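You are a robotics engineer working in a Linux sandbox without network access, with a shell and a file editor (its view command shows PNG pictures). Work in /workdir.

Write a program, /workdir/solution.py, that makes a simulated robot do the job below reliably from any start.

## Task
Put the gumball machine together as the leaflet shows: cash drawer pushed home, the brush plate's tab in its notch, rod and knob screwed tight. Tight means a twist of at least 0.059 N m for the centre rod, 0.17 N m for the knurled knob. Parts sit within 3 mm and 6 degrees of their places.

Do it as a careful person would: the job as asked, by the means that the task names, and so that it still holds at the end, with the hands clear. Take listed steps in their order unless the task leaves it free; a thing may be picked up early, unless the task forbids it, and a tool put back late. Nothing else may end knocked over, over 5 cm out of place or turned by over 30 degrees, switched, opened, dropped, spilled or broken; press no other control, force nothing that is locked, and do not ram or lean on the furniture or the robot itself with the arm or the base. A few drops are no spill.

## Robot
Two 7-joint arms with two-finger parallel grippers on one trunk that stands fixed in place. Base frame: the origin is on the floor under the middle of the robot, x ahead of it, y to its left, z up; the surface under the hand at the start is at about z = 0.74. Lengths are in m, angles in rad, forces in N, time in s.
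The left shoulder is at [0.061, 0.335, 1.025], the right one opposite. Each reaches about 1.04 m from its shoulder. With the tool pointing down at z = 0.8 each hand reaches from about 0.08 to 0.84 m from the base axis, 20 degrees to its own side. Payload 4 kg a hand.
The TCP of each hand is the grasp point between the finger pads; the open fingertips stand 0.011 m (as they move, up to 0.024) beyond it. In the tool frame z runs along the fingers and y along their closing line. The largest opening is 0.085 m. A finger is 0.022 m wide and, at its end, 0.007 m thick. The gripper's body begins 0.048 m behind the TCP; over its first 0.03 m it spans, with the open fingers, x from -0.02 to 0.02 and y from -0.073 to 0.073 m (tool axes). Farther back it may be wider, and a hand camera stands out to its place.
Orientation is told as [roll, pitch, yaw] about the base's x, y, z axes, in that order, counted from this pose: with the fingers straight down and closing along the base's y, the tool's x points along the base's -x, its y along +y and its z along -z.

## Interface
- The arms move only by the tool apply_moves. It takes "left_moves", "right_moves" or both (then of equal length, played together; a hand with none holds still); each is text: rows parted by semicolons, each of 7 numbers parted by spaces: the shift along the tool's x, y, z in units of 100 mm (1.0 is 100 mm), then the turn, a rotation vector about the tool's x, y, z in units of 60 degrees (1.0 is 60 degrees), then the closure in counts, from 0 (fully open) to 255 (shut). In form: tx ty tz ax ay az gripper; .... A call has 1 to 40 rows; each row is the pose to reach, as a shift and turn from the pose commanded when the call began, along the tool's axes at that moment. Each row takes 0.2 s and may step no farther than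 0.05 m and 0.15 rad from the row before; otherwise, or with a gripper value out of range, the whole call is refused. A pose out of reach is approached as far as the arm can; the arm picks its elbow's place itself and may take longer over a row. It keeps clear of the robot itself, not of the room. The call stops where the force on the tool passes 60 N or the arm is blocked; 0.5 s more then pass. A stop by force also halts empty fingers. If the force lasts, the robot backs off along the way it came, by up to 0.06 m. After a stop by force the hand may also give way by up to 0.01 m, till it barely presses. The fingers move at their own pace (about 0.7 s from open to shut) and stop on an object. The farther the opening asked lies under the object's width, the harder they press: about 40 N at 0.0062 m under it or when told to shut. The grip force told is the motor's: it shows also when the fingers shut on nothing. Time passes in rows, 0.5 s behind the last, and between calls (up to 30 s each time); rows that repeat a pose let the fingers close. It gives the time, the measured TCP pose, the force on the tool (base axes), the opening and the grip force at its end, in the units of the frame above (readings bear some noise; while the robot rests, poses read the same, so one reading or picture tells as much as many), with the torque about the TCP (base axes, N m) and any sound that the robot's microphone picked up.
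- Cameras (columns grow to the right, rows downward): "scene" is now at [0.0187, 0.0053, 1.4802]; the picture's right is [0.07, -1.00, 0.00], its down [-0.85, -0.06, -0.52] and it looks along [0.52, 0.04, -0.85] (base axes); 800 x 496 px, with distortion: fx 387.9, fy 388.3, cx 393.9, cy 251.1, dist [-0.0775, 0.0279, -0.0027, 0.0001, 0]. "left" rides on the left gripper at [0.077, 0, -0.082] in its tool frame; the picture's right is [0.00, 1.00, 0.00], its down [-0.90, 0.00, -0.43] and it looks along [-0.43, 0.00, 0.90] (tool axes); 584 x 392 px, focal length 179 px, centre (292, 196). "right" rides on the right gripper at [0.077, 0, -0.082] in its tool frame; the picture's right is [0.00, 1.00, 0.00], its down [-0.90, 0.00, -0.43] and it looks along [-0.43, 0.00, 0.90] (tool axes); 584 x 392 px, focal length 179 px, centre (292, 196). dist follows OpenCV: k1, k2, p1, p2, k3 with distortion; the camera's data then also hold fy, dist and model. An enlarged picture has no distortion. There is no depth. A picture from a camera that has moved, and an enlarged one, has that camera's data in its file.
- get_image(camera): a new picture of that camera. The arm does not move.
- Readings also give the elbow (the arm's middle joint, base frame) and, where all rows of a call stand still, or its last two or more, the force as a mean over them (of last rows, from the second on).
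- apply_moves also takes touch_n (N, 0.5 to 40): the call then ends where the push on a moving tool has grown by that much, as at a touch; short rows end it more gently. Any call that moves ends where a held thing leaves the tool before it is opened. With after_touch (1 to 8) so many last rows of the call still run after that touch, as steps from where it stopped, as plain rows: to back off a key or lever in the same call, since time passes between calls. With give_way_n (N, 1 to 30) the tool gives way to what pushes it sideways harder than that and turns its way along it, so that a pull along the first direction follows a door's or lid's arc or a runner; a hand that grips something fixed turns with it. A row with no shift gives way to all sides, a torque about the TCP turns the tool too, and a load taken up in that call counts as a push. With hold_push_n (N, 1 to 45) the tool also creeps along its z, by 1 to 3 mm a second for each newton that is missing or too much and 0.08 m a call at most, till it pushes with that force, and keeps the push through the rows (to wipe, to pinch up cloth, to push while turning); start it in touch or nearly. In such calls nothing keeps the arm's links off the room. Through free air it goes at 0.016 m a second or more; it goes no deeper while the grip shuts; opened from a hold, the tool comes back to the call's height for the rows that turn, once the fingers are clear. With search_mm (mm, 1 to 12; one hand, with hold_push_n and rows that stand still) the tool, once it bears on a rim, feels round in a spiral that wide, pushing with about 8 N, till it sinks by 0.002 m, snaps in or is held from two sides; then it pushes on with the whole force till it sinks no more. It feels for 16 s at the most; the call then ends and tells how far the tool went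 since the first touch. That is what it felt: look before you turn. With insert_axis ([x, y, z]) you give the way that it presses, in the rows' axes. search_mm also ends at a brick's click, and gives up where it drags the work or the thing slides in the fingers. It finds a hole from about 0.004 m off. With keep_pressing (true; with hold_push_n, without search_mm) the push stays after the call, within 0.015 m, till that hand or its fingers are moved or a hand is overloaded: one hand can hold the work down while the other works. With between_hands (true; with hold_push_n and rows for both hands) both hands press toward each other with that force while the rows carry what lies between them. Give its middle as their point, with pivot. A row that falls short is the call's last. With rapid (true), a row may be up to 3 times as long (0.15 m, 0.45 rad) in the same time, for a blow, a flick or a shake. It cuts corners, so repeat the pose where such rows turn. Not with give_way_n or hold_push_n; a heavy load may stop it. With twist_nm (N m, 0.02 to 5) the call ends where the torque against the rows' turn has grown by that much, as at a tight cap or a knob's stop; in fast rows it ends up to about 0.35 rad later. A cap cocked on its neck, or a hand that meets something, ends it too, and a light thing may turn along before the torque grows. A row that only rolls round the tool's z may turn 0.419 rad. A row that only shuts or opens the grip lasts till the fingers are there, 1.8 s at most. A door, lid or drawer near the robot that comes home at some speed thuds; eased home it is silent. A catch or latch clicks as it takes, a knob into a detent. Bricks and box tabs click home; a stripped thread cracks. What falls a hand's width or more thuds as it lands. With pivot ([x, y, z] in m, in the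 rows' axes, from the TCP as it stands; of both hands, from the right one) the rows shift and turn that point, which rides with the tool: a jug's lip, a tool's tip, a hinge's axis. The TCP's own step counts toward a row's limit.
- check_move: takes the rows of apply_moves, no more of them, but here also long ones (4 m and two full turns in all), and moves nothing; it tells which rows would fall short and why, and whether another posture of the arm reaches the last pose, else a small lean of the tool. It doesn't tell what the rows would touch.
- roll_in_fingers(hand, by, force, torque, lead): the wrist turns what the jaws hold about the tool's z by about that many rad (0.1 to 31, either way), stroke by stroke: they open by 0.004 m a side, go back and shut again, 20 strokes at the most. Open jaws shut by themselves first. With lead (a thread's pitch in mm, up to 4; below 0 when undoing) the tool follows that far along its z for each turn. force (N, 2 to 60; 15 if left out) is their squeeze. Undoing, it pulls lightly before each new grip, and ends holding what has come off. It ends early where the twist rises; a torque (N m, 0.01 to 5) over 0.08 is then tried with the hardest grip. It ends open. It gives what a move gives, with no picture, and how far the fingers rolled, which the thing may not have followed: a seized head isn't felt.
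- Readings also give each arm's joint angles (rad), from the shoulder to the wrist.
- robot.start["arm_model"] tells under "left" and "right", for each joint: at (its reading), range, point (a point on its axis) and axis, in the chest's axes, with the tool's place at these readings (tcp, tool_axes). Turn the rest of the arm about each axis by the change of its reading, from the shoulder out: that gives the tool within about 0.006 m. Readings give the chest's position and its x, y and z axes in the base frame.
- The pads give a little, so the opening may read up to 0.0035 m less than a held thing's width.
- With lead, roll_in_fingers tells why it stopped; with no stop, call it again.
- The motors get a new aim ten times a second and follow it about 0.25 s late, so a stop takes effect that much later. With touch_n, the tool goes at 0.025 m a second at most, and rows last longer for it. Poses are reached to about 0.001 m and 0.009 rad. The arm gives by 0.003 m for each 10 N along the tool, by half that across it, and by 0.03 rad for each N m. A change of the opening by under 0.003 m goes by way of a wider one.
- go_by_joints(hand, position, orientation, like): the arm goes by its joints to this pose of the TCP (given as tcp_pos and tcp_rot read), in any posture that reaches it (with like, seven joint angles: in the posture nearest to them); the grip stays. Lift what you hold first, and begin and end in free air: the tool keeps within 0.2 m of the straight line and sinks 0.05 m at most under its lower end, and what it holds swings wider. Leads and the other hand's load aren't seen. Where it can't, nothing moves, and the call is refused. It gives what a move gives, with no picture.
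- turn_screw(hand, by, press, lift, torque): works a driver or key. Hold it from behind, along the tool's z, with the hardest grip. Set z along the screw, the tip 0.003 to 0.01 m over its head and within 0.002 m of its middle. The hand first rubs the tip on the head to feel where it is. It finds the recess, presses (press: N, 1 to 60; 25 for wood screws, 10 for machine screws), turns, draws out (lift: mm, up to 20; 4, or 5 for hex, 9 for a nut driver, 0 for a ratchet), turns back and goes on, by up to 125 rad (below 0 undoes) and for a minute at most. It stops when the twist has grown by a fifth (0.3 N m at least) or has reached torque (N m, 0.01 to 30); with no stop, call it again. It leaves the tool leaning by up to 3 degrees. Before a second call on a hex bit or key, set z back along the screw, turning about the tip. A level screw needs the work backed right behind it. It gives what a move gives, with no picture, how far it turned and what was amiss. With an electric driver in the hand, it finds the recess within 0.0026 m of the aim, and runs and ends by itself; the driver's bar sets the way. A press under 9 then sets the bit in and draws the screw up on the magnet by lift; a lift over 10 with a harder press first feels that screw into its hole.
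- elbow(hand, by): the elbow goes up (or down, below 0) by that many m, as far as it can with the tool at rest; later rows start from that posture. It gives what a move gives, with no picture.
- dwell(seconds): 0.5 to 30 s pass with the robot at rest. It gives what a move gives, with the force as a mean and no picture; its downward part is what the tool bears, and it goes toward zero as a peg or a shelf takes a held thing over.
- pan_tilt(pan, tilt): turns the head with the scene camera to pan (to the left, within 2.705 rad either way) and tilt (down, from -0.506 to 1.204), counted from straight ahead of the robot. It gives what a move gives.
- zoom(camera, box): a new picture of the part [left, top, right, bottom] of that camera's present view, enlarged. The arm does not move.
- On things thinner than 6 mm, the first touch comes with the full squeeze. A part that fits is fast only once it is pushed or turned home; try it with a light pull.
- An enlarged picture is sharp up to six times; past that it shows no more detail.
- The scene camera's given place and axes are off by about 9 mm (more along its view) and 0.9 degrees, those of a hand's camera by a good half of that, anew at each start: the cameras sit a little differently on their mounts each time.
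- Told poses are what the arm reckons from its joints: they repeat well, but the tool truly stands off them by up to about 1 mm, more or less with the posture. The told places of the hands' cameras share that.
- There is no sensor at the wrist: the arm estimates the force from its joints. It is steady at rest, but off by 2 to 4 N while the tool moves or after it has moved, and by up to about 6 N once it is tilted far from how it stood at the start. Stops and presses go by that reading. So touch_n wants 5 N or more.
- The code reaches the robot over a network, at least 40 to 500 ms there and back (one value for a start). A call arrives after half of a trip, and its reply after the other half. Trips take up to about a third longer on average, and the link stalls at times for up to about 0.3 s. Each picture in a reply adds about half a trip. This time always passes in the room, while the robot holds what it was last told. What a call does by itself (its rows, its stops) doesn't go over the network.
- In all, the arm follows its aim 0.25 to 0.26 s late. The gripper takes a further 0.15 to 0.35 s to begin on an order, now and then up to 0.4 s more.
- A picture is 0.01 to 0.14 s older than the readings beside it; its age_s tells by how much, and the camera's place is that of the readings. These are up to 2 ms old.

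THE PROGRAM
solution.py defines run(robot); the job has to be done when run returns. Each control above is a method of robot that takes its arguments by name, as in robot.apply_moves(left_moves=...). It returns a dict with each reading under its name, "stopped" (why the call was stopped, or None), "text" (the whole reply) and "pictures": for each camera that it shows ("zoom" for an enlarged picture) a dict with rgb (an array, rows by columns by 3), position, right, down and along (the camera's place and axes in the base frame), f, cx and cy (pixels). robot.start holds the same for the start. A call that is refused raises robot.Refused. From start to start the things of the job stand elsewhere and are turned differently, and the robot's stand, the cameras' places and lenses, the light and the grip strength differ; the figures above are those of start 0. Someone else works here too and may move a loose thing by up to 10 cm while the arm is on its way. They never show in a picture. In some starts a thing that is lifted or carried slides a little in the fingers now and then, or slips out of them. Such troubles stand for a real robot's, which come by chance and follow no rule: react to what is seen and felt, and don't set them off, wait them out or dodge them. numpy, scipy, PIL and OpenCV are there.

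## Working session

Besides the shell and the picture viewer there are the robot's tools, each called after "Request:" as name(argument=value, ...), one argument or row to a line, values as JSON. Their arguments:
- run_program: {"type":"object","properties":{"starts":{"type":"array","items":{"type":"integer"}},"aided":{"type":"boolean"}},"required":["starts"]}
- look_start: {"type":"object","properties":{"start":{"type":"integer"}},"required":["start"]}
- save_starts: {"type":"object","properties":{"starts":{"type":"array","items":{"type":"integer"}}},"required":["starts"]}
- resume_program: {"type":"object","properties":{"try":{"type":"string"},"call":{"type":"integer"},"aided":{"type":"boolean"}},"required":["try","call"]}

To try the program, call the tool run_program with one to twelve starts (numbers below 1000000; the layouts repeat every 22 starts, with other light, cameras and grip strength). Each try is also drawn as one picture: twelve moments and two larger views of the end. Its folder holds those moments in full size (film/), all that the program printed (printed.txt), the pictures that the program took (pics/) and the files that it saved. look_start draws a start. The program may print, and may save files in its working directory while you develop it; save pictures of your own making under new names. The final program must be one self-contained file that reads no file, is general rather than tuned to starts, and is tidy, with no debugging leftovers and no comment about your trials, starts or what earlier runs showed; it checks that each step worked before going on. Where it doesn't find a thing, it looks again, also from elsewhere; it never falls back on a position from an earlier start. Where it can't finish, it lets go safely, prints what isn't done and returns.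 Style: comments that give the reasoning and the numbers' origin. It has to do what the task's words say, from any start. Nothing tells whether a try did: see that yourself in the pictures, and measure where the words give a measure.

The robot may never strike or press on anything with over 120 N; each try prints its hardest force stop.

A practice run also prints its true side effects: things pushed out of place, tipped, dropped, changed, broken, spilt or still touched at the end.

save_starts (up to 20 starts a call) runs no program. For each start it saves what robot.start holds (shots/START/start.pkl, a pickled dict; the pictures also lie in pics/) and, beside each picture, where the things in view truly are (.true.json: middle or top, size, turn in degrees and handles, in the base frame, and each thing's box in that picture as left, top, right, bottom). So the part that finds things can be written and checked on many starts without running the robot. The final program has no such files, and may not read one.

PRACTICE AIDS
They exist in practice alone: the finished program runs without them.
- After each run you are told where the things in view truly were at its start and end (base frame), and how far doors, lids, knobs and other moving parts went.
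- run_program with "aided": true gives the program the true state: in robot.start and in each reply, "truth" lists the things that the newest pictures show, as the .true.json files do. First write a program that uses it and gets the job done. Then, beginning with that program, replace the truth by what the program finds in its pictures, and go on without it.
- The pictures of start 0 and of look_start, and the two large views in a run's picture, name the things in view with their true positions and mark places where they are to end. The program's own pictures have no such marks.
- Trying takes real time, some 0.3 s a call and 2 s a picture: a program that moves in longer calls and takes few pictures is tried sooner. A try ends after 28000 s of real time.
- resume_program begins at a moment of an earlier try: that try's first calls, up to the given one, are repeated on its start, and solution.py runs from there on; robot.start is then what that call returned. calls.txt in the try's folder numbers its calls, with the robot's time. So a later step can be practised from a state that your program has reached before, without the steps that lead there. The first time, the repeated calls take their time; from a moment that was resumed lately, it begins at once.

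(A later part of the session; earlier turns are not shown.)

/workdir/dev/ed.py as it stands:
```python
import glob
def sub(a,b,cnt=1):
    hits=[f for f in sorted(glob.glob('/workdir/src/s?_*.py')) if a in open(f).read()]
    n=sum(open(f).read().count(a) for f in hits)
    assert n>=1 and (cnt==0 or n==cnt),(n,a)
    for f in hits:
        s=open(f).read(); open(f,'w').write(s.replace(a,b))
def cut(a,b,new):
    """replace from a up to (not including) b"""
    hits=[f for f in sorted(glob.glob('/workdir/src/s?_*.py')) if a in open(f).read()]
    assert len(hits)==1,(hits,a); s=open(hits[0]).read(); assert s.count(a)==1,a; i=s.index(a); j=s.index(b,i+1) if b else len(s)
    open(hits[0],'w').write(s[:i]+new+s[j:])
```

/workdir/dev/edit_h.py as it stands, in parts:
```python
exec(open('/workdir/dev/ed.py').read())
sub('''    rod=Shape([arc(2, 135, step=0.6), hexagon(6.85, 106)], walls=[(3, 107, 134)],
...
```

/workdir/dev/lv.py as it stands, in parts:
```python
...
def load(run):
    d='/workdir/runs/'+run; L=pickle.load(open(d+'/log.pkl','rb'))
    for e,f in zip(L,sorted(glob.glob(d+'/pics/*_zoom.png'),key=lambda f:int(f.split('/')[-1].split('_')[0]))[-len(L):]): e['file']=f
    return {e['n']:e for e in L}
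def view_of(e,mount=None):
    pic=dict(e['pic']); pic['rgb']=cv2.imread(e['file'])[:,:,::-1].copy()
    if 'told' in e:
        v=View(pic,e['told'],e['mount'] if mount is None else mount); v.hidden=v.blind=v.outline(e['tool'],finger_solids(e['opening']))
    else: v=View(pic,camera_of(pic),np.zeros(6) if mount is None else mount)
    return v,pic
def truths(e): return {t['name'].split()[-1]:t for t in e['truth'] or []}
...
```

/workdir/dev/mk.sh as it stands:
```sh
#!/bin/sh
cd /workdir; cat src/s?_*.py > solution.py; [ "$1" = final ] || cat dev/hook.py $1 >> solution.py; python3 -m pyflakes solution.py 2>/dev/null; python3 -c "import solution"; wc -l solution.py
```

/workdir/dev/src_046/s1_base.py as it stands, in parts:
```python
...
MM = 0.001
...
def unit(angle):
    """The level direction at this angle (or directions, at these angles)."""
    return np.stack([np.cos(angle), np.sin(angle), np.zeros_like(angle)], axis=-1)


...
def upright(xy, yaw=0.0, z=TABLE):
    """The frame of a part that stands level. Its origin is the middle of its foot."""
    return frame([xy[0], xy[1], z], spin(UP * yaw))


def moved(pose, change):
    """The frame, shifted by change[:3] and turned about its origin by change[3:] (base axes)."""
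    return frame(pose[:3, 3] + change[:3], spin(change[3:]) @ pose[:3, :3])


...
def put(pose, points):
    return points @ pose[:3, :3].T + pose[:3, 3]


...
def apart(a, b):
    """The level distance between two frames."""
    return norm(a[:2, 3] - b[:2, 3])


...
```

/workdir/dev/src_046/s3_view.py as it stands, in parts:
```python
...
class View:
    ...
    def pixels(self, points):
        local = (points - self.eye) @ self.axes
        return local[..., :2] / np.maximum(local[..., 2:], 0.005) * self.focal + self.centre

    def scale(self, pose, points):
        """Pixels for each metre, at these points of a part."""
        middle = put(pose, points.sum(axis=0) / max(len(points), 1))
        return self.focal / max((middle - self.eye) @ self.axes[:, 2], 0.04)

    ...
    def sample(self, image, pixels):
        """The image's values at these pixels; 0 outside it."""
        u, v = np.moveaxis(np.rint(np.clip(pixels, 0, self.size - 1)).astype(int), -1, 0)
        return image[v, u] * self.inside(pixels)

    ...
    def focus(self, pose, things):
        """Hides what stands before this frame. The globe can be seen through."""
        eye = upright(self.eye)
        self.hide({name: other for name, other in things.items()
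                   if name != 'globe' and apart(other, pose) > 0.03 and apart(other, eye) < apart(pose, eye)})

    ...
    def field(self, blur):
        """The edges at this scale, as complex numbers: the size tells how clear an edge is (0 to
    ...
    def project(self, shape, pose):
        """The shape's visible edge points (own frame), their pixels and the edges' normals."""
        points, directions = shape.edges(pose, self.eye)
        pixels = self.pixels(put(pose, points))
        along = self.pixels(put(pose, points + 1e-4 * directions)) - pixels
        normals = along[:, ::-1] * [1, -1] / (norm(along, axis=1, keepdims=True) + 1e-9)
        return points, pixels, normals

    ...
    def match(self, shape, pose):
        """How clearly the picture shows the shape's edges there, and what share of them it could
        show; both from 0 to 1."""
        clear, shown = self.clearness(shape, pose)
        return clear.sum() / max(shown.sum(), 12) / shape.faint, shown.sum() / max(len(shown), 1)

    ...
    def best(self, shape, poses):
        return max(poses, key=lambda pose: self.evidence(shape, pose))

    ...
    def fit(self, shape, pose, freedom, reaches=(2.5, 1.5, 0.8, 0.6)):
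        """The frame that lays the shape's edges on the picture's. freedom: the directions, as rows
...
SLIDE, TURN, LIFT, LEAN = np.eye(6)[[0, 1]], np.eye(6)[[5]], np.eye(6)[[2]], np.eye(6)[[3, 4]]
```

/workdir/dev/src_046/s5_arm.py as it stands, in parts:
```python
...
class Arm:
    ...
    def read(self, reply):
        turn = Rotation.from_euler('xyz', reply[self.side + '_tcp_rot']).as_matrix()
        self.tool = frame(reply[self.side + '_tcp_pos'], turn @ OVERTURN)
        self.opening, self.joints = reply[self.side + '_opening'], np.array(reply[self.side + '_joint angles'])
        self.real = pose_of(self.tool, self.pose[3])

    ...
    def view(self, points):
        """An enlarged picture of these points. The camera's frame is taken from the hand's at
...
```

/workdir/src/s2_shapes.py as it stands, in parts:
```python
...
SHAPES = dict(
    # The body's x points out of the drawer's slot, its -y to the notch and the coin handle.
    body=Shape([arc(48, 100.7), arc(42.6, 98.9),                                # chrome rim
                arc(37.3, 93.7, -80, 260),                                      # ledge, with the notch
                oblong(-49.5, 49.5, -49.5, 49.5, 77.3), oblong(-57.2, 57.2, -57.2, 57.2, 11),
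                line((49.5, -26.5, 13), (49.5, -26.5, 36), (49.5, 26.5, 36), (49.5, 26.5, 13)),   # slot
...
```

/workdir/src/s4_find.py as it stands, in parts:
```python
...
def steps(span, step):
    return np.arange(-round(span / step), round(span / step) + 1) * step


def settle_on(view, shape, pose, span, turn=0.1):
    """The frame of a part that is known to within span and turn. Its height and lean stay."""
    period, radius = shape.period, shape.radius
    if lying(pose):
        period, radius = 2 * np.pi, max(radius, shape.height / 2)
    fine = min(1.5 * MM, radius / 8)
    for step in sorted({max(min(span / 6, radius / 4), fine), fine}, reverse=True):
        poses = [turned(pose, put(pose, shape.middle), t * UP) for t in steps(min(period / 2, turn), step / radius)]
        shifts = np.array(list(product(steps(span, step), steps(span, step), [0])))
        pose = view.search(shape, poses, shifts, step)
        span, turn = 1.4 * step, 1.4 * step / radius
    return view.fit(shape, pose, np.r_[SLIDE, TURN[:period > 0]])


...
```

View /workdir/pics/m1.png

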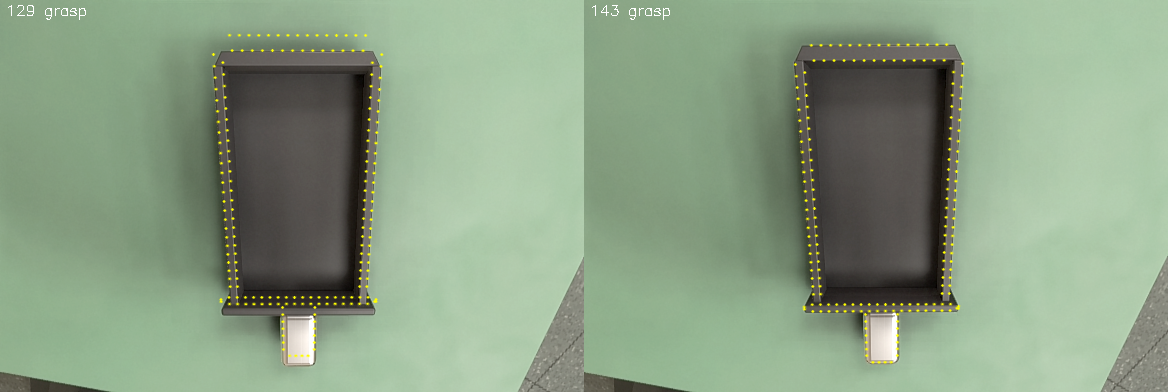

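```bash
cd /workdir; cat > dev/v24.py <<'E'
import sys,os,glob,pickle,time
from multiprocessing import Pool
os.environ['OMP_NUM_THREADS']='1'
exec(open('/workdir/dev/lv.py').read())
cv2.setNumThreads(1)
def tpose(t):
    n=t['name'].split()[-1]; y=np.radians(t['yaw']); c=np.array(t['centre'])
    c=c+{'body':.006,'plate':.0027}.get(n,0)*unit(y+np.pi/2)
    return upright(c,y,t['foot_top_z'][0])
def one(run):
    L=load(run); out=[]
    for n,e in L.items():
        if e.get('why')!='grasp' or not e.get('fits'): continue
        name=e['fits'][0][0]; known=e['things'][name]; sh=SHAPES[name]; t=truths(e).get(name)
        if not t or t.get('tilt',0)>3: continue
        T=tpose(t); v,pic=view_of(e); v.focus(known,e['things']); turn=np.pi/6 if name=='rod' else .2
        t0=time.time(); a=settle_on(v,sh,known,.009,turn); t1=time.time()
        b=v.best(sh,(settle_on(v,sh,moved(known,np.r_[s,0,0,0]),.003,turn) for s in product(steps(.006,.006),steps(.006,.006),[0])))
        t2=time.time()
        out.append((run,n,name,apart(known,T)*1e3,apart(a,T)*1e3,apart(b,T)*1e3,v.match(sh,a)[0],v.match(sh,b)[0],t1-t0,t2-t1))
    return out
runs=[os.path.basename(d) for d in sorted(glob.glob('/workdir/runs/039_*')+glob.glob('/workdir/runs/048_*')+glob.glob('/workdir/runs/03[12]_*')) if os.path.exists(d+'/log.pkl')]
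with Pool(2) as p: R=sum(p.map(one,runs),[])
for r in R:
    if abs(r[4]-r[5])>.5 or r[5]>1.8: print('%s %d %s known %.1f old %.1f new %.1f m %.2f %.2f'%r[:8])
print(len(R),np.mean([r[8] for r in R]),np.mean([r[9] for r in R]),max(r[9] for r in R))
E
time python3 dev/v24.py
```

```text
039_start45 115 drawer known 1.4 old 1.8 new 1.8 m 0.70 0.70
039_start50 265 ring known 0.6 old 1.9 new 1.9 m 0.84 0.84
048_start51 129 drawer known 1.0 old 5.3 new 3.8 m 0.62 0.66
048_start51 221 rod known 0.6 old 1.9 new 1.9 m 0.77 0.77
048_start52 99 drawer known 1.4 old 4.1 new 3.2 m 0.60 0.62
191 0.05975609799330147 0.20354477148405545 0.6773979663848877
real	0m26.640s
user	0m51.341s
sys	0m0.841s
```

```bash
cd /workdir; sed -i 's/^        b=v.best(sh,(settle_on.*$/        b=v.best(sh,(a,v.fit(sh,known,np.r_[SLIDE,TURN[:sh.period>0]])))/' dev/v24.py; time python3 dev/v24.py; cat > /tmp/t.py <<'E'
exec(open('/workdir/dev/lv.py').read())
np.set_printoptions(precision=2,suppress=True)
for run,n in (('048_start51',129),('048_start52',99)):
    e=load(run)[n]; v,pic=view_of(e); sh=SHAPES['drawer']; known=e['things']['drawer']; v.focus(known,e['things'])
    T=v.fit(sh,known,np.r_[SLIDE,TURN]); print(v.match(sh,T))
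    pts,_,nm=v.project(sh,T); sc=v.scale(T,pts); print(sc)
    for step in (.0015,.001,.0007):
        f=v.field(.7*step*sc)
        print(step,np.array([((v.sample(f,v.pixels(put(T,pts)+d*.001*T[:3,0]))*(nm@[1,-1j])**2).real).mean() for d in np.arange(-7,7.1,.5)]))
E
python3 /tmp/t.py
```

```text
039_start45 115 drawer known 1.4 old 1.8 new 1.8 m 0.70 0.70
039_start50 265 ring known 0.6 old 1.9 new 1.9 m 0.84 0.84
048_start51 129 drawer known 1.0 old 5.3 new 1.8 m 0.62 0.79
048_start51 221 rod known 0.6 old 1.9 new 1.9 m 0.77 0.77
048_start52 99 drawer known 1.4 old 4.1 new 0.6 m 0.60 0.85
191 0.06183938830310762 0.024413601890284353 0.03959512710571289
(np.float64(0.7859356755970303), np.float64(1.0))
2956.038387640543
0.0015 [0.57 0.56 0.55 0.58 0.6  0.63 0.66 0.66 0.67 0.69 0.7  0.68 0.68 0.77 0.86 0.84 0.75 0.67 0.65 0.66 0.65 0.66 0.64 0.58 0.53 0.52 0.55 0.52 0.47]
0.001 [0.56 0.53 0.51 0.55 0.57 0.59 0.61 0.59 0.58 0.64 0.67 0.63 0.59 0.68 0.81 0.8  0.71 0.61 0.6  0.59 0.6  0.64 0.62 0.54 0.52 0.51 0.54 0.5  0.45]
0.0007 [0.56 0.55 0.5  0.54 0.55 0.6  0.63 0.58 0.54 0.6  0.68 0.64 0.6  0.66 0.79 0.79 0.74 0.58 0.59 0.55 0.58 0.62 0.58 0.51 0.54 0.49 0.53 0.47 0.45]
(np.float64(0.8524028211865069), np.float64(1.0))
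3022.6986927368425
0.0015 [0.53 0.52 0.53 0.55 0.57 0.6  0.67 0.7  0.7  0.67 0.63 0.64 0.72 0.82 0.86 0.79 0.69 0.65 0.63 0.62 0.62 0.62 0.62 0.61 0.58 0.53 0.5  0.48 0.48]
0.001 [0.51 0.49 0.52 0.54 0.55 0.56 0.61 0.64 0.66 0.64 0.58 0.56 0.63 0.77 0.85 0.73 0.63 0.6  0.59 0.61 0.6  0.6  0.6  0.58 0.56 0.51 0.5  0.49 0.47]
0.0007 [0.52 0.5  0.5  0.53 0.55 0.58 0.6  0.6  0.63 0.66 0.6  0.62 0.65 0.74 0.85 0.71 0.71 0.63 0.58 0.62 0.62 0.62 0.59 0.57 0.57 0.5  0.53 0.51 0.48]
real	0m9.762s
user	0m17.822s
sys	0m0.762s
```

```bash
cd /workdir; cat > /tmp/e.py <<'E'
exec(open('/workdir/dev/ed.py').read())
sub('''    fine = min(1.5 * MM, radius / 8)
    for step in''','''    fine, guess = min(1.5 * MM, radius / 8), pose
    for step in''')
sub('''    return view.fit(shape, pose, np.r_[SLIDE, TURN[:period > 0]])
''','''    # Between its steps, the search can miss a sharp match for one that is a whole edge off.
    return view.best(shape, (view.fit(shape, start, np.r_[SLIDE, TURN[:period > 0]]) for start in (pose, guess)))
''')
E
python3 /tmp/e.py; time python3 dev/v24.py; sed -i 's/a=OLD\[.locate.\].*/a=OLD["locate"](v,sh,g,.047,OLD["at_any_height"]) if e["why"]=="measure" else OLD["at_any_height"](v,sh,g,.021)/; s/src_039/src_046/' dev/v21.py; time python3 dev/v21.py | tail -25;  python3 dev/v23.py 045_start50 356 knob 590 | grep -v guesses | grep "ACCEPT\|\[41"
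```

```text
039_start45 115 drawer known 1.4 old 1.8 new 1.8 m 0.70 0.70
039_start50 265 ring known 0.6 old 1.9 new 1.9 m 0.84 0.84
048_start51 129 drawer known 1.0 old 1.8 new 1.8 m 0.79 0.79
048_start51 221 rod known 0.6 old 1.9 new 1.9 m 0.77 0.77
191 0.08626091043362442 0.011931826306887322 0.022823810577392578
025_start26 28 measure plate old 0.69 new 0.91 z 9.1 9.1
039_start47 36 measure knob old 0.50 new 0.50 z -12.9 -12.9
039_start48 59 calibrate ring old 0.02 new 0.02 z 17.7 17.7
318 time 0.5081522682177946 0.6003825072222536 1.8013262748718262
359 fallen [416.4  18.8 752.3] axis [-0.24, 0.97, 0.0] m 0.58/1.00 bare 1.00 ACCEPT
370 fallen [416.3  18.7 752.3] axis [-0.24, 0.97, 0.0] m 0.60/1.00 bare 1.00 ACCEPT
405 fallen [416.1  19.1 752.3] axis [-0.24, 0.97, 0.0] m 0.57/1.00 bare 1.00 ACCEPT
431 fallen [416.2  18.9 752.3] axis [-0.23, 0.97, 0.0] m 0.57/1.00 bare 1.00 ACCEPT
514 fallen [416.2  18.8 752.3] axis [-0.24, 0.97, 0.0] m 0.59/1.00 bare 1.00 ACCEPT
real	0m10.706s
user	0m20.057s
sys	0m0.774s

real	3m20.583s
user	5m52.818s
sys	0m2.002s
```

```bash
cd /workdir; sh dev/mk.sh final; cp -r src dev/src_049; awk 'length>120' solution.py | wc -l; grep -n -i "truth\|debug\|pickle\|open(\|trial\|earlier run" solution.py
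```

```text
2198 solution.py
2
```

Request:
run_program(
  starts=[12,13,14,15,16,17,18,19,20,21],
  aided=false,
)

```text
start 12: the program ran to its end; ended at 1128 s after 344 calls; force stops 0; side effects: none; picture: runs/049_start12/film.png
truly, at the start (base frame, m): gumball machine body middle [0.683, 0.064, 0.797], turned -9.0 degrees; cash drawer middle [0.573, -0.096, 0.752], turned -94.0 degrees; dispensing wheel middle [0.59, 0.238, 0.753], turned -93.0 degrees; brush plate middle [0.721, 0.264, 0.747], turned -110.0 degrees; machine globe middle [0.741, 0.426, 0.796], turned 180.0 degrees; top ring middle [0.692, -0.113, 0.746], turned -35.0 degrees; machine lid middle [0.853, -0.284, 0.753], turned 23.0 degrees; centre rod middle [0.794, -0.14, 0.819], turned -59.0 degrees; knurled knob middle [0.683, -0.189, 0.749], turned -176.0 degrees
truly, at the end (base frame, m): gumball machine body middle [0.585, 0.066, 0.797], turned -10.0 degrees; cash drawer middle [0.609, 0.068, 0.764], turned -10.0 degrees; dispensing wheel middle [0.586, 0.071, 0.831], turned -107.0 degrees; brush plate middle [0.586, 0.069, 0.836], turned -10.0 degrees; machine globe middle [0.586, 0.072, 0.89], turned 141.0 degrees; top ring middle [0.586, 0.072, 0.944], turned -35.0 degrees; machine lid middle [0.586, 0.071, 0.958], turned 42.0 degrees; centre rod middle [0.586, 0.072, 0.912], turned -52.0 degrees; knurled knob middle [0.586, 0.072, 0.98], turned 138.0 degrees
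The gumball machine is put together.

start 13: the program ran to its end; ended at 1058 s after 322 calls; force stops 0; side effects: none; picture: runs/049_start13/film.png
truly, at the start (base frame, m): gumball machine body middle [0.54, 0.004, 0.797], turned 46.0 degrees; cash drawer middle [0.62, -0.349, 0.752], turned 178.0 degrees; dispensing wheel middle [0.705, 0.096, 0.753], turned 101.0 degrees; brush plate middle [0.463, 0.184, 0.747], turned -111.0 degrees; machine globe middle [0.622, 0.4, 0.796], turned -51.0 degrees; top ring middle [0.568, 0.175, 0.746], turned 101.0 degrees; machine lid middle [0.719, -0.002, 0.753], turned 92.0 degrees; centre rod middle [0.691, -0.098, 0.819], turned -80.0 degrees; knurled knob middle [0.594, -0.277, 0.749], turned 4.0 degrees; peg block middle [0.691, -0.098, 0.753], turned -80.0 degrees; gumball refill carton middle [0.88, -0.315, 0.89], turned -91.0 degrees
truly, at the end (base frame, m): gumball machine body middle [0.523, -0.011, 0.797], turned 48.0 degrees; cash drawer middle [0.534, 0.011, 0.764], turned 48.0 degrees; dispensing wheel middle [0.519, -0.007, 0.831], turned 84.0 degrees; brush plate middle [0.521, -0.009, 0.836], turned 48.0 degrees; machine globe middle [0.518, -0.007, 0.89], turned -94.0 degrees; top ring middle [0.518, -0.007, 0.944], turned 81.0 degrees; machine lid middle [0.518, -0.006, 0.958], turned 101.0 degrees; centre rod middle [0.518, -0.007, 0.912], turned -114.0 degrees; knurled knob middle [0.518, -0.007, 0.98], turned -72.0 degrees; gumball refill carton middle [0.88, -0.315, 0.89], turned -91.0 degrees; toffee carton middle [0.88, 0.425, 0.89], turned -93.0 degrees
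The gumball machine is put together.

start 14: the program ran to its end; ended at 1977 s after 622 calls; force stops 0; side effects: none; picture: runs/049_start14/film.png
truly, at the start (base frame, m): gumball machine body middle [0.565, 0.229, 0.797], turned -136.0 degrees; cash drawer middle [0.769, 0.173, 0.752], turned 179.0 degrees; dispensing wheel middle [0.788, 0.417, 0.753], turned -79.0 degrees; brush plate middle [0.73, 0.274, 0.747], turned 122.0 degrees; machine globe middle [0.654, 0.439, 0.796], turned -104.0 degrees; top ring middle [0.547, 0.003, 0.746], turned 5.0 degrees; machine lid middle [0.561, -0.224, 0.753], turned -151.0 degrees; centre rod middle [0.79, 0.062, 0.819], turned -64.0 degrees; knurled knob middle [0.724, -0.189, 0.749], turned 46.0 degrees; toffee carton middle [0.93, 0.525, 0.89], turned -93.0 degrees
truly, at the end (base frame, m): gumball machine body middle [0.565, 0.23, 0.797], turned -135.0 degrees; cash drawer middle [0.552, 0.208, 0.764], turned -135.0 degrees; dispensing wheel middle [0.569, 0.226, 0.831], turned -44.0 degrees; brush plate middle [0.567, 0.228, 0.836], turned -135.0 degrees; machine globe middle [0.569, 0.225, 0.89], turned -126.0 degrees; top ring middle [0.57, 0.225, 0.944], turned 23.0 degrees; machine lid middle [0.569, 0.225, 0.958], turned -131.0 degrees; centre rod middle [0.569, 0.225, 0.912], turned -42.0 degrees; knurled knob middle [0.569, 0.225, 0.98], turned -29.0 degrees; gumball refill carton middle [0.93, -0.215, 0.89], turned -91.0 degrees
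Trying again: the drawer does not go home.
Trying again: the drawer does not go home.
Trying again: the drawer does not go home.
Trying again: the drawer does not go home.
Trying again: the knob sits askew in the fingers.
Trying again: the knob does not get tight.
Trying again: the knob is stuck.
Trying again: the knob has slipped out of the fingers.
Trying again: the knob is stuck.
Trying again: the knob is stuck.
Trying again: the knob is stuck.
Trying again: the knob is stuck.
Trying again: the knob is stuck.
Trying again: the knob is stuck.
Trying again: the knob is stuck.
Giving up: too many steps have failed. Not done: knob.

start 15: the program ran to its end; ended at 2034 s after 896 calls; force stops 0; side effects: none; picture: runs/049_start15/film.png
truly, at the start (base frame, m): gumball machine body middle [0.694, 0.07, 0.797], turned 47.0 degrees; cash drawer middle [0.549, -0.086, 0.752], turned -21.0 degrees; dispensing wheel middle [0.543, 0.275, 0.753], turned 18.0 degrees; brush plate middle [0.556, 0.412, 0.747], turned 32.0 degrees; machine globe middle [0.739, 0.274, 0.796], turned 88.0 degrees; top ring middle [0.524, 0.071, 0.746], turned -15.0 degrees; machine lid middle [0.52, -0.274, 0.753], turned -73.0 degrees; centre rod middle [0.689, -0.139, 0.819], turned -117.0 degrees; knurled knob middle [0.502, -0.012, 0.749], turned 5.0 degrees; peg block middle [0.689, -0.139, 0.753], turned -117.0 degrees
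truly, at the end (base frame, m): gumball machine body middle [0.589, 0.013, 0.797], turned 50.0 degrees; cash drawer middle [0.599, 0.036, 0.764], turned 50.0 degrees; dispensing wheel middle [0.585, 0.016, 0.831], turned -7.0 degrees; brush plate middle [0.587, 0.014, 0.836], turned 50.0 degrees; machine globe middle [0.585, 0.017, 0.89], turned 63.0 degrees; top ring middle [0.585, 0.017, 0.944], turned -22.0 degrees; machine lid middle [0.585, 0.017, 0.958], turned -48.0 degrees; centre rod middle [0.585, 0.017, 0.912], turned -116.0 degrees; knurled knob middle [0.585, 0.017, 0.98], turned -69.0 degrees; gumball refill carton middle [0.93, -0.265, 0.89], turned -91.0 degrees
Trying again: the drawer does not go in.
Trying again: the fingers shut to 0 mm at the drawer.
Trying again: the drawer does not go in.
Trying again: the drawer does not go in.
Trying again: the drawer does not go in.
Trying again: the drawer does not go in.
Trying again: the drawer does not go in.
Trying again: the drawer does not go in.
Trying again: the drawer does not go in.
Trying again: the drawer does not go in.
Trying again: the drawer does not go in.
Trying again: the drawer does not go in.
The gumball machine is put together.

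start 16: the program ran to its end; ended at 1146 s after 365 calls; force stops 0; side effects: none; picture: runs/049_start16/film.png
truly, at the start (base frame, m): gumball machine body middle [0.7, 0.065, 0.797], turned 23.0 degrees; cash drawer middle [0.544, 0.114, 0.752], turned -32.0 degrees; dispensing wheel middle [0.503, 0.243, 0.753], turned -163.0 degrees; brush plate middle [0.551, 0.417, 0.747], turned 94.0 degrees; machine globe middle [0.692, 0.42, 0.796], turned -179.0 degrees; top ring middle [0.663, 0.197, 0.746], turned 169.0 degrees; machine lid middle [0.716, -0.177, 0.753], turned -92.0 degrees; centre rod middle [0.631, -0.147, 0.819], turned -94.0 degrees; knurled knob middle [0.626, -0.241, 0.749], turned -45.0 degrees; peg block middle [0.631, -0.147, 0.753], turned -94.0 degrees; gumball refill carton middle [0.88, -0.265, 0.89], turned -91.0 degrees; gumball refill carton middle [0.88, -0.265, 0.79], turned -87.0 degrees
truly, at the end (base frame, m): gumball machine body middle [0.503, 0.033, 0.797], turned 27.0 degrees; cash drawer middle [0.522, 0.049, 0.764], turned 27.0 degrees; dispensing wheel middle [0.501, 0.039, 0.831], turned 174.0 degrees; brush plate middle [0.502, 0.036, 0.836], turned 28.0 degrees; machine globe middle [0.5, 0.039, 0.89], turned 156.0 degrees; top ring middle [0.5, 0.039, 0.944], turned 147.0 degrees; machine lid middle [0.501, 0.038, 0.958], turned -101.0 degrees; centre rod middle [0.501, 0.039, 0.912], turned -52.0 degrees; knurled knob middle [0.501, 0.039, 0.98], turned -143.0 degrees; gumball refill carton middle [0.88, -0.265, 0.89], turned -91.0 degrees; toffee carton middle [0.88, 0.475, 0.89], turned -93.0 degrees
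The gumball machine is put together.

start 17: the program ran to its end; ended at 1192 s after 370 calls; force stops 0; side effects: none; picture: runs/049_start17/film.png
truly, at the start (base frame, m): gumball machine body middle [0.63, 0.041, 0.797], turned 44.0 degrees; cash drawer middle [0.726, -0.283, 0.752], turned -50.0 degrees; dispensing wheel middle [0.476, 0.05, 0.753], turned -141.0 degrees; brush plate middle [0.489, 0.337, 0.747], turned -32.0 degrees; machine globe middle [0.672, 0.287, 0.796], turned 105.0 degrees; top ring middle [0.608, -0.123, 0.746], turned -31.0 degrees; machine lid middle [0.555, -0.326, 0.753], turned -168.0 degrees; centre rod middle [0.706, -0.117, 0.819], turned -96.0 degrees; knurled knob middle [0.786, 0.0, 0.749], turned -94.0 degrees; peg block middle [0.706, -0.117, 0.753], turned -96.0 degrees
truly, at the end (base frame, m): gumball machine body middle [0.602, 0.036, 0.797], turned 42.0 degrees; cash drawer middle [0.616, 0.056, 0.764], turned 42.0 degrees; dispensing wheel middle [0.598, 0.041, 0.831], turned 103.0 degrees; brush plate middle [0.599, 0.039, 0.836], turned 42.0 degrees; machine globe middle [0.598, 0.041, 0.89], turned 79.0 degrees; top ring middle [0.598, 0.041, 0.944], turned -19.0 degrees; machine lid middle [0.598, 0.041, 0.958], turned -135.0 degrees; centre rod middle [0.598, 0.041, 0.912], turned -113.0 degrees; knurled knob middle [0.598, 0.041, 0.98], turned 73.0 degrees; gumball refill carton middle [0.88, -0.315, 0.89], turned -91.0 degrees; toffee carton middle [0.88, 0.425, 0.89], turned -93.0 degrees
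Trying again: the body is no longer where it was.
The gumball machine is put together.

start 18: the program ran to its end; ended at 940 s after 283 calls; force stops 0; side effects: none; picture: runs/049_start18/film.png
truly, at the start (base frame, m): gumball machine body middle [0.575, 0.101, 0.797], turned -51.0 degrees; cash drawer middle [0.531, -0.042, 0.752], turned 4.0 degrees; dispensing wheel middle [0.753, 0.262, 0.753], turned -19.0 degrees; brush plate middle [0.564, 0.306, 0.747], turned 16.0 degrees; machine globe middle [0.721, 0.416, 0.796], turned 67.0 degrees; top ring middle [0.598, -0.34, 0.746], turned -59.0 degrees; machine lid middle [0.581, -0.23, 0.753], turned -136.0 degrees; centre rod middle [0.754, -0.133, 0.819], turned -126.0 degrees; knurled knob middle [0.489, -0.124, 0.749], turned -69.0 degrees
truly, at the end (base frame, m): gumball machine body middle [0.575, 0.101, 0.797], turned -51.0 degrees; cash drawer middle [0.594, 0.086, 0.764], turned -51.0 degrees; dispensing wheel middle [0.579, 0.105, 0.831], turned -39.0 degrees; brush plate middle [0.578, 0.102, 0.836], turned -51.0 degrees; machine globe middle [0.579, 0.105, 0.89], turned 155.0 degrees; top ring middle [0.579, 0.105, 0.944], turned 16.0 degrees; machine lid middle [0.579, 0.105, 0.958], turned -108.0 degrees; centre rod middle [0.579, 0.105, 0.912], turned -49.0 degrees; knurled knob middle [0.579, 0.104, 0.98], turned -136.0 degrees; gumball refill carton middle [0.88, -0.315, 0.89], turned -91.0 degrees; toffee carton middle [0.88, 0.425, 0.89], turned -93.0 degrees
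The gumball machine is put together.

start 19: the program ran to its end; ended at 1510 s after 565 calls; force stops 0; side effects: none; picture: runs/049_start19/film.png
truly, at the start (base frame, m): gumball machine body middle [0.528, 0.145, 0.797], turned -3.0 degrees; cash drawer middle [0.572, -0.104, 0.752], turned -58.0 degrees; dispensing wheel middle [0.671, 0.145, 0.753], turned -59.0 degrees; brush plate middle [0.562, 0.307, 0.747], turned -68.0 degrees; machine globe middle [0.73, 0.377, 0.796], turned -113.0 degrees; top ring middle [0.821, 0.093, 0.746], turned 125.0 degrees; machine lid middle [0.714, -0.315, 0.753], turned -37.0 degrees; centre rod middle [0.697, -0.05, 0.819], turned -99.0 degrees; knurled knob middle [0.749, -0.143, 0.749], turned 41.0 degrees; peg block middle [0.697, -0.05, 0.753], turned -99.0 degrees
truly, at the end (base frame, m): gumball machine body middle [0.528, 0.145, 0.797], turned -3.0 degrees; cash drawer middle [0.553, 0.15, 0.764], turned -3.0 degrees; dispensing wheel middle [0.529, 0.151, 0.831], turned -78.0 degrees; brush plate middle [0.528, 0.149, 0.836], turned -4.0 degrees; machine globe middle [0.528, 0.151, 0.89], turned -138.0 degrees; top ring middle [0.528, 0.151, 0.944], turned 69.0 degrees; machine lid middle [0.528, 0.152, 0.958], turned 8.0 degrees; centre rod middle [0.529, 0.151, 0.912], turned -111.0 degrees; knurled knob middle [0.529, 0.151, 0.98], turned 71.0 degrees; gumball refill carton middle [0.93, -0.315, 0.89], turned -91.0 degrees; toffee carton middle [0.93, 0.425, 0.89], turned -93.0 degrees
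Trying again: the fingers shut to 0 mm at the wheel.
Trying again: the knob does not get tight.
Trying again: the knob is stuck.
Trying again: the knob is stuck.
Trying again: the knob is stuck.
Trying again: the knob is stuck.
Trying again: the knob is stuck.
Trying again: the knob is stuck.
Trying again: the knob is stuck.
Trying again: the knob is stuck.
Trying again: the knob is stuck.
Trying again: the knob is stuck.
Trying again: the knob is stuck.
Trying again: the knob is stuck.
Trying again: the knob is stuck.
Giving up: too many steps have failed. Not done: knob.

start 20: the program ran to its end; ended at 1120 s after 307 calls; force stops 0; side effects: none; picture: runs/049_start20/film.png
truly, at the start (base frame, m): gumball machine body middle [0.629, -0.013, 0.797], turned -86.0 degrees; cash drawer middle [0.67, -0.247, 0.752], turned 4.0 degrees; dispensing wheel middle [0.525, 0.161, 0.753], turned -1.0 degrees; brush plate middle [0.588, 0.325, 0.747], turned -168.0 degrees; machine globe middle [0.742, 0.28, 0.796], turned -4.0 degrees; top ring middle [0.783, -0.19, 0.746], turned -85.0 degrees; machine lid middle [0.46, -0.328, 0.753], turned 57.0 degrees; centre rod middle [0.76, -0.089, 0.819], turned -68.0 degrees; knurled knob middle [0.547, -0.108, 0.749], turned -13.0 degrees; peg block middle [0.76, -0.089, 0.753], turned -68.0 degrees; gumball refill carton middle [0.88, -0.315, 0.89], turned -91.0 degrees
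truly, at the end (base frame, m): gumball machine body middle [0.593, 0.002, 0.797], turned -88.0 degrees; cash drawer middle [0.601, -0.022, 0.764], turned -88.0 degrees; dispensing wheel middle [0.599, 0.002, 0.831], turned -9.0 degrees; brush plate middle [0.597, 0.002, 0.836], turned -88.0 degrees; machine globe middle [0.6, 0.002, 0.89], turned -14.0 degrees; top ring middle [0.6, 0.002, 0.944], turned -94.0 degrees; machine lid middle [0.599, 0.003, 0.958], turned 87.0 degrees; centre rod middle [0.599, 0.002, 0.912], turned -58.0 degrees; knurled knob middle [0.599, 0.002, 0.98], turned 3.0 degrees; gumball refill carton middle [0.88, -0.315, 0.89], turned -91.0 degrees; toffee carton middle [0.88, 0.425, 0.89], turned -93.0 degrees
The gumball machine is put together.

start 21: the program ran to its end; ended at 1041 s after 310 calls; force stops 0; side effects: none; picture: runs/049_start21/film.png
truly, at the start (base frame, m): gumball machine body middle [0.555, 0.03, 0.797], turned -165.0 degrees; cash drawer middle [0.579, -0.133, 0.752], turned 166.0 degrees; dispensing wheel middle [0.581, 0.365, 0.753], turned -172.0 degrees; brush plate middle [0.448, 0.326, 0.747], turned 90.0 degrees; machine globe middle [0.737, 0.127, 0.796], turned -84.0 degrees; top ring middle [0.547, 0.251, 0.746], turned -17.0 degrees; machine lid middle [0.765, -0.005, 0.753], turned -35.0 degrees; centre rod middle [0.689, -0.168, 0.819], turned -89.0 degrees; knurled knob middle [0.608, -0.224, 0.749], turned 164.0 degrees; peg block middle [0.689, -0.168, 0.753], turned -89.0 degrees; gumball refill carton middle [0.88, -0.315, 0.89], turned -91.0 degrees
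truly, at the end (base frame, m): gumball machine body middle [0.555, 0.03, 0.797], turned -165.0 degrees; cash drawer middle [0.533, 0.017, 0.764], turned -165.0 degrees; dispensing wheel middle [0.556, 0.024, 0.831], turned 153.0 degrees; brush plate middle [0.555, 0.027, 0.836], turned -165.0 degrees; machine globe middle [0.557, 0.024, 0.89], turned -101.0 degrees; top ring middle [0.557, 0.024, 0.944], turned -44.0 degrees; machine lid middle [0.557, 0.024, 0.958], turned -40.0 degrees; centre rod middle [0.556, 0.024, 0.912], turned -50.0 degrees; knurled knob middle [0.556, 0.024, 0.98], turned 85.0 degrees; gumball refill carton middle [0.88, -0.315, 0.89], turned -91.0 degrees; toffee carton middle [0.88, 0.425, 0.89], turned -93.0 degrees
Trying again: the drawer has slipped out of the fingers.
The gumball machine is put together.
```

```bash
cd /workdir; ls runs/049_start14 runs/049_start14/pics | head -30; for s in 14 19; do echo == $s; grep -n "roll_in" runs/049_start$s/calls.txt; done; for s in 12 13 15 16 17 18 20 21; do echo == $s $(grep "roll_in" runs/049_start$s/calls.txt | awk '{print $2}' | tr '\n' ' '); done
```

```text
runs/049_start14:
calls.txt
film
film.png
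pics
printed.txt
solution.py

runs/049_start14/pics:
000_left.json
000_left.png
000_right.json
000_right.png
000_scene.json
000_scene.png
008_scene.json
008_scene.png
009_zoom.json
009_zoom.png
013_zoom.json
013_zoom.png
017_zoom.json
017_zoom.png
021_zoom.json
021_zoom.png
025_zoom.json
025_zoom.png
029_zoom.json
029_zoom.png
033_zoom.json
== 14
336:336 803.6 s roll_in_fingers
337:337 864.5 s roll_in_fingers
338:338 917.5 s roll_in_fingers
339:339 929.4 s roll_in_fingers
467:467 1260.9 s roll_in_fingers
468:468 1322.4 s roll_in_fingers
469:469 1389.8 s roll_in_fingers
470:470 1410.0 s roll_in_fingers
471:471 1424.2 s roll_in_fingers
472:472 1455.3 s roll_in_fingers
473:473 1527.8 s roll_in_fingers
474:474 1595.9 s roll_in_fingers
475:475 1657.4 s roll_in_fingers
== 19
217:217 531.9 s roll_in_fingers
218:218 592.4 s roll_in_fingers
219:219 645.6 s roll_in_fingers
220:220 657.9 s roll_in_fingers
343:343 948.2 s roll_in_fingers
344:344 1009.0 s roll_in_fingers
345:345 1066.3 s roll_in_fingers
346:346 1068.4 s roll_in_fingers
347:347 1070.6 s roll_in_fingers
348:348 1072.7 s roll_in_fingers
349:349 1074.8 s roll_in_fingers
350:350 1077.0 s roll_in_fingers
351:351 1079.1 s roll_in_fingers
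352:352 1081.2 s roll_in_fingers
353:353 1083.3 s roll_in_fingers
354:354 1085.4 s roll_in_fingers
== 12 539.8 600.9 654.9 666.2 967.6 1030.0 1107.6 1119.8
== 13 544.0 603.6 655.8 667.5 893.7 954.9 1021.3 1036.4 1049.1
== 15 1485.7 1546.2 1608.1 1619.5 1867.9 1930.5 1997.5 2014.5 2026.7
== 16 618.3 680.6 743.1 754.2 981.1 1043.0 1110.0 1125.5 1137.5
== 17 623.5 683.8 736.1 758.1 769.2 1028.6 1089.4 1157.1 1170.9 1183.2
== 18 441.2 501.5 554.3 565.6 788.1 849.7 919.6 931.9
== 20 554.1 614.2 667.7 690.2 701.5 954.8 1015.9 1082.5 1097.9 1110.1
== 21 496.7 556.5 609.1 626.1 881.5 943.2 1020.4 1032.5
```

```bash
cd /workdir; cp solution.py dev/final_049.py; cat > solution.py <<'E'
def run(robot):
    print(robot.start['text'])
    side = 'left' if robot.start['left_opening'] < robot.start['right_opening'] else 'right'
    for by, torque in ((14, 0.26), (14, 0.26), (14, 0.26)):
        r = robot.roll_in_fingers(hand=side, by=by, force=15, torque=torque, lead=1.0)
        print('----', by, torque); print(r['text']); print({k: v for k, v in r.items() if k not in ('text', 'pictures', 'truth') and not k.startswith(('left', 'right', 'chest'))})
    robot.get_image(camera=side)
E
sed -n 330,346p runs/049_start19/calls.txt
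```

```text
330 867.8 s dwell
331 867.9 s zoom
332 869.0 s apply_moves
333 872.5 s apply_moves
334 874.4 s apply_moves
335 875.6 s apply_moves
336 881.3 s apply_moves
337 882.5 s dwell
338 882.6 s zoom
339 884.0 s dwell
340 884.2 s zoom
341 885.5 s apply_moves
342 887.3 s apply_moves
343 948.2 s roll_in_fingers
344 1009.0 s roll_in_fingers
345 1066.3 s roll_in_fingers
346 1068.4 s roll_in_fingers
```

Request:
resume_program(
  try="049_start19",
  call=343,
  aided=true,
)

```text
start 19: the program ran to its end; ended at 1069 s after 4 calls; force stops 0; side effects: gm knob is still touched; picture: runs/050_start19/film.png
truly, at the start (base frame, m): gumball machine body middle [0.528, 0.145, 0.797], turned -3.0 degrees; cash drawer middle [0.572, -0.104, 0.752], turned -58.0 degrees; dispensing wheel middle [0.671, 0.145, 0.753], turned -59.0 degrees; brush plate middle [0.562, 0.307, 0.747], turned -68.0 degrees; machine globe middle [0.73, 0.377, 0.796], turned -113.0 degrees; top ring middle [0.821, 0.093, 0.746], turned 125.0 degrees; machine lid middle [0.714, -0.315, 0.753], turned -37.0 degrees; centre rod middle [0.697, -0.05, 0.819], turned -99.0 degrees; knurled knob middle [0.749, -0.143, 0.749], turned 41.0 degrees; peg block middle [0.697, -0.05, 0.753], turned -99.0 degrees
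truly, at the end (base frame, m): gumball machine body middle [0.528, 0.145, 0.797], turned -3.0 degrees; cash drawer middle [0.553, 0.15, 0.764], turned -3.0 degrees; dispensing wheel middle [0.529, 0.151, 0.831], turned -78.0 degrees; brush plate middle [0.528, 0.148, 0.836], turned -4.0 degrees; machine globe middle [0.528, 0.151, 0.89], turned -138.0 degrees; top ring middle [0.528, 0.151, 0.944], turned 69.0 degrees; machine lid middle [0.528, 0.152, 0.958], turned 8.0 degrees; centre rod middle [0.529, 0.151, 0.912], turned -111.0 degrees; knurled knob middle [0.529, 0.151, 0.98], turned 70.0 degrees; peg block middle [0.697, -0.05, 0.753], turned -99.0 degrees; gumball refill carton middle [0.93, -0.315, 0.89], turned -91.0 degrees
est press of base, trunk or arm so far: 41 N
fingers rolled: 13.998
strokes: 6
{'stopped': None, 'clock': 1009.0, 'head pan, tilt': [0.099, 0.852], 'hardest press of base, trunk or arm so far': '41 N', 'fingers rolled': 13.998, 'strokes': 6}
---- 14 0.26
clock: 1066.3
left_tcp_pos: [0.5269, 0.1508, 1.012]
left_tcp_rot: [-0.017, 0.0, 0.063]
left_ft_force: [-0.1, 0.9, 1.0]
left_mean force: [-0.35, 1.15, 2.46]
left_torque: [-0.25, -0.04, 0.01]
left_opening: 0.0
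left_grip_force: 21.9
left_joint angles: [-0.08, 0.592, -0.773, 1.321, 0.394, 1.377, 2.403]
left_elbow: [0.29, 0.3551, 1.3761]
right_tcp_pos: [0.67, -0.3219, 1.2391]
right_tcp_rot: [-0.009, 0.702, 3.135]
right_ft_force: [1.3, -2.1, -0.4]
right_mean force: [1.23, -2.04, -0.3]
right_torque: [0.09, -0.05, 0.22]
right_opening: 0.0462
right_grip_force: 0.0
right_joint angles: [0.003, 0.237, -0.014, 1.203, 0.01, 1.002, -0.021]
right_elbow: [0.1592, -0.3348, 1.4341]
chest position: [0.0001, 0.0001, 1.025]
chest axes: [[1.0, 0.0, 0.0], [0.0, 1.0, 0.0], [0.0, 0.0, 1.0]]
head pan, tilt: [0.099, 0.852]
hardest press of base, trunk or arm so far: 41 N
fingers rolled: 9.25
strokes: 4
stopped: the grip shut on nothing
{'stopped': 'the grip shut on nothing', 'clock': 1066.3, 'head pan, tilt': [0.099, 0.852], 'hardest press of base, trunk or arm so far': '41 N', 'fingers rolled': 9.25, 'strokes': 4}
---- 14 0.26
clock: 1068.4
left_tcp_pos: [0.5269, 0.1508, 1.012]
left_tcp_rot: [-0.017, 0.0, 0.063]
left_ft_force: [-0.3, 1.0, 0.9]
left_mean force: [-0.28, 1.01, 0.84]
left_torque: [-0.26, -0.07, -0.01]
left_opening: 0.0
left_grip_force: 21.9
left_joint angles: [-0.08, 0.592, -0.773, 1.321, 0.394, 1.375, 2.403]
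left_elbow: [0.2901, 0.356, 1.3759]
right_tcp_pos: [0.67, -0.3219, 1.2391]
right_tcp_rot: [-0.009, 0.702, 3.135]
right_ft_force: [1.4, -2.3, -0.2]
right_mean force: [1.25, -2.24, -0.41]
right_torque: [0.18, 0.03, 0.26]
right_opening: 0.0462
right_grip_force: 0.1
right_joint angles: [0.003, 0.237, -0.014, 1.203, 0.01, 1.002, -0.021]
right_elbow: [0.1592, -0.3348, 1.4341]
chest position: [0.0001, 0.0001, 1.025]
chest axes: [[1.0, 0.0, 0.0], [0.0, 1.0, 0.0], [0.0, 0.0, 1.0]]
head pan, tilt: [0.099, 0.852]
hardest press of base, trunk or arm so far: 41 N
fingers rolled: 0.0
strokes: 0
stopped: the jaws are shut, and hold nothing
{'stopped': 'the jaws are shut, and hold nothing', 'clock': 1068.4, 'head pan, tilt': [0.099, 0.852], 'hardest press of base, trunk or arm so far': '41 N', 'fingers rolled': 0.0, 'strokes': 0}
```

```bash
cd /workdir; grep -v "^right_\|^chest\|^head" runs/050_start19/printed.txt | head -40; grep -h "rolled" runs/048_*/printed.txt runs/039_*/printed.txt | awk '{printf "%s %s %s | ", $4,$5,$7} /0.0[0-9]*, True/{print ""}'
```

```text
clock: 948.2
left_tcp_pos: [0.5271, 0.151, 1.0052]
left_tcp_rot: [-0.007, -0.003, 1.325]
left_ft_force: [-0.5, 0.2, 1.3]
left_mean force: [-0.65, 0.13, 1.46]
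left_torque: [-0.09, -0.23, 0.05]
left_opening: 0.0377
left_grip_force: 0.0
left_joint angles: [0.084, 0.529, -0.476, 1.342, 0.246, 1.319, 1.255]
left_elbow: [0.2702, 0.319, 1.389]
hardest press of base, trunk or arm so far: 41 N
fingers rolled: 13.998
strokes: 6
---- 14 0.26
clock: 1009.0
left_tcp_pos: [0.5278, 0.1506, 1.0054]
left_tcp_rot: [-0.007, -0.009, -0.12]
left_ft_force: [-0.8, 0.9, 0.6]
left_mean force: [-0.82, 0.91, 0.65]
left_torque: [-0.24, -0.21, -0.05]
left_opening: 0.0377
left_grip_force: 0.1
left_joint angles: [-0.106, 0.62, -0.845, 1.335, 0.457, 1.374, 2.534]
left_elbow: [0.2981, 0.3629, 1.3701]
hardest press of base, trunk or arm so far: 41 N
fingers rolled: 13.998
strokes: 6
{'stopped': None, 'clock': 1009.0, 'head pan, tilt': [0.099, 0.852], 'hardest press of base, trunk or arm so far': '41 N', 'fingers rolled': 13.998, 'strokes': 6}
---- 14 0.26
clock: 1066.3
left_tcp_pos: [0.5269, 0.1508, 1.012]
left_tcp_rot: [-0.017, 0.0, 0.063]
left_ft_force: [-0.1, 0.9, 1.0]
left_mean force: [-0.35, 1.15, 2.46]
left_torque: [-0.25, -0.04, 0.01]
left_opening: 0.0
left_grip_force: 21.9
left_joint angles: [-0.08, 0.592, -0.773, 1.321, 0.394, 1.377, 2.403]
left_elbow: [0.29, 0.3551, 1.3761]
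hardest press of base, trunk or arm so far: 41 N
(13.998, False) 206.5 | (13.998, False) 205.4 | (9.617, True) 204.7 | (0.0, True) 204.8 | 
(13.998, False) 264.0 | (13.998, False) 262.7 | (9.529, False) 261.7 | (0.646, True) 261.6 | (0.017, True) 261.5 | 
(13.998, False) 208.5 | (13.998, False) 207.2 | (9.111, True) 205.8 | (1.012, True) 206.2 | (0.017, True) 206.5 | 
(13.998, False) 263.2 | (13.998, False) 261.8 | (9.721, False) 261.9 | (0.297, True) 262.0 | (0.035, True) 262.1 | 
(13.998, False) 205.6 | (13.998, False) 203.8 | (9.617, True) 203.4 | (0.017, True) 203.5 | 
(13.998, False) 262.9 | (13.963, False) 260.6 | (9.547, False) 258.5 | (0.82, True) 258.4 | (0.035, True) 258.5 | 
(13.998, False) 207.9 | (13.998, False) 206.4 | (9.617, True) 206.1 | (0.017, True) 206.2 | 
(13.998, False) 263.4 | (13.963, False) 262.5 | (9.547, False) 260.8 | (0.489, True) 260.6 | (0.035, True) 260.7 | 
(13.998, False) 207.3 | (13.998, False) 205.6 | (9.652, True) 205.1 | (0.0, True) 205.1 | 
(13.998, False) 263.4 | (13.963, False) 261.2 | (9.809, False) 260.3 | (0.297, True) 260.4 | (0.035, True) 260.5 | 
(13.998, False) 206.6 | (13.998, False) 204.3 | (8.919, True) 202.2 | (0.035, True) 202.4 | 
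(13.998, False) 262.6 | (13.998, False) 261.0 | (9.739, True) 261.7 | (0.035, True) 261.7 | 
(13.998, False) 206.0 | (13.998, False) 203.2 | (9.617, True) 202.3 | (0.0, True) 202.3 | 
(13.998, False) 262.5 | (13.998, False) 259.9 | (9.547, False) 257.9 | (0.82, True) 258.1 | (0.035, True) 258.2 | 
(13.998, False) 206.4 | (13.998, False) 203.7 | (9.669, True) 203.1 | (0.017, True) 203.2 | 
(13.998, False) 262.8 | (13.963, False) 260.1 | (10.158, True) 257.7 | (0.035, True) 257.7 | 
(13.998, False) 207.5 | (13.998, False) 205.3 | (9.268, True) 204.5 | (0.0, True) 204.5 | 
(13.998, False) 262.9 | (13.998, False) 261.0 | (9.896, False) 260.6 | (0.314, True) 260.6 | (0.017, True) 260.5 | 
(13.998, False) 206.9 | (13.998, False) 204.8 | (9.111, True) 204.0 | (1.693, True) 203.8 | (0.0, True) 203.8 | 
(13.998, False) 264.2 | (13.998, False) 261.4 | (9.721, False) 260.4 | (0.646, True) 260.1 | (0.035, True) 260.2 | 
(13.998, False) 207.3 | (13.998, False) 206.5 | (9.111, True) 205.3 | (0.017, True) 205.4 | 
(13.998, False) 205.6 | (13.998, False) 203.9 | (9.285, True) 202.8 | (0.035, True) 203.0 | 
(13.998, False) 264.3 | (13.963, False) 262.0 | (9.547, False) 262.1 | (0.663, True) 262.2 | (0.035, True) 262.2 | 
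(13.998, False) 206.6 | (13.998, False) 204.8 | (9.442, True) 202.9 | (0.017, True) 202.9 | 
(13.998, False) 262.5 | (13.963, False) 260.0 | (9.547, False) 259.0 | (0.471, True) 258.7 | (0.035, True) 258.9 | 
(13.998, False) 206.5 | (13.998, False) 206.3 | (9.111, True) 205.6 | (0.0, True) 205.5 | 
(13.998, False) 263.8 | (13.998, False) 263.6 | (10.699, False) 263.7 | (0.035, True) 263.9 | 
(0.035, True) 264.1 | 
```

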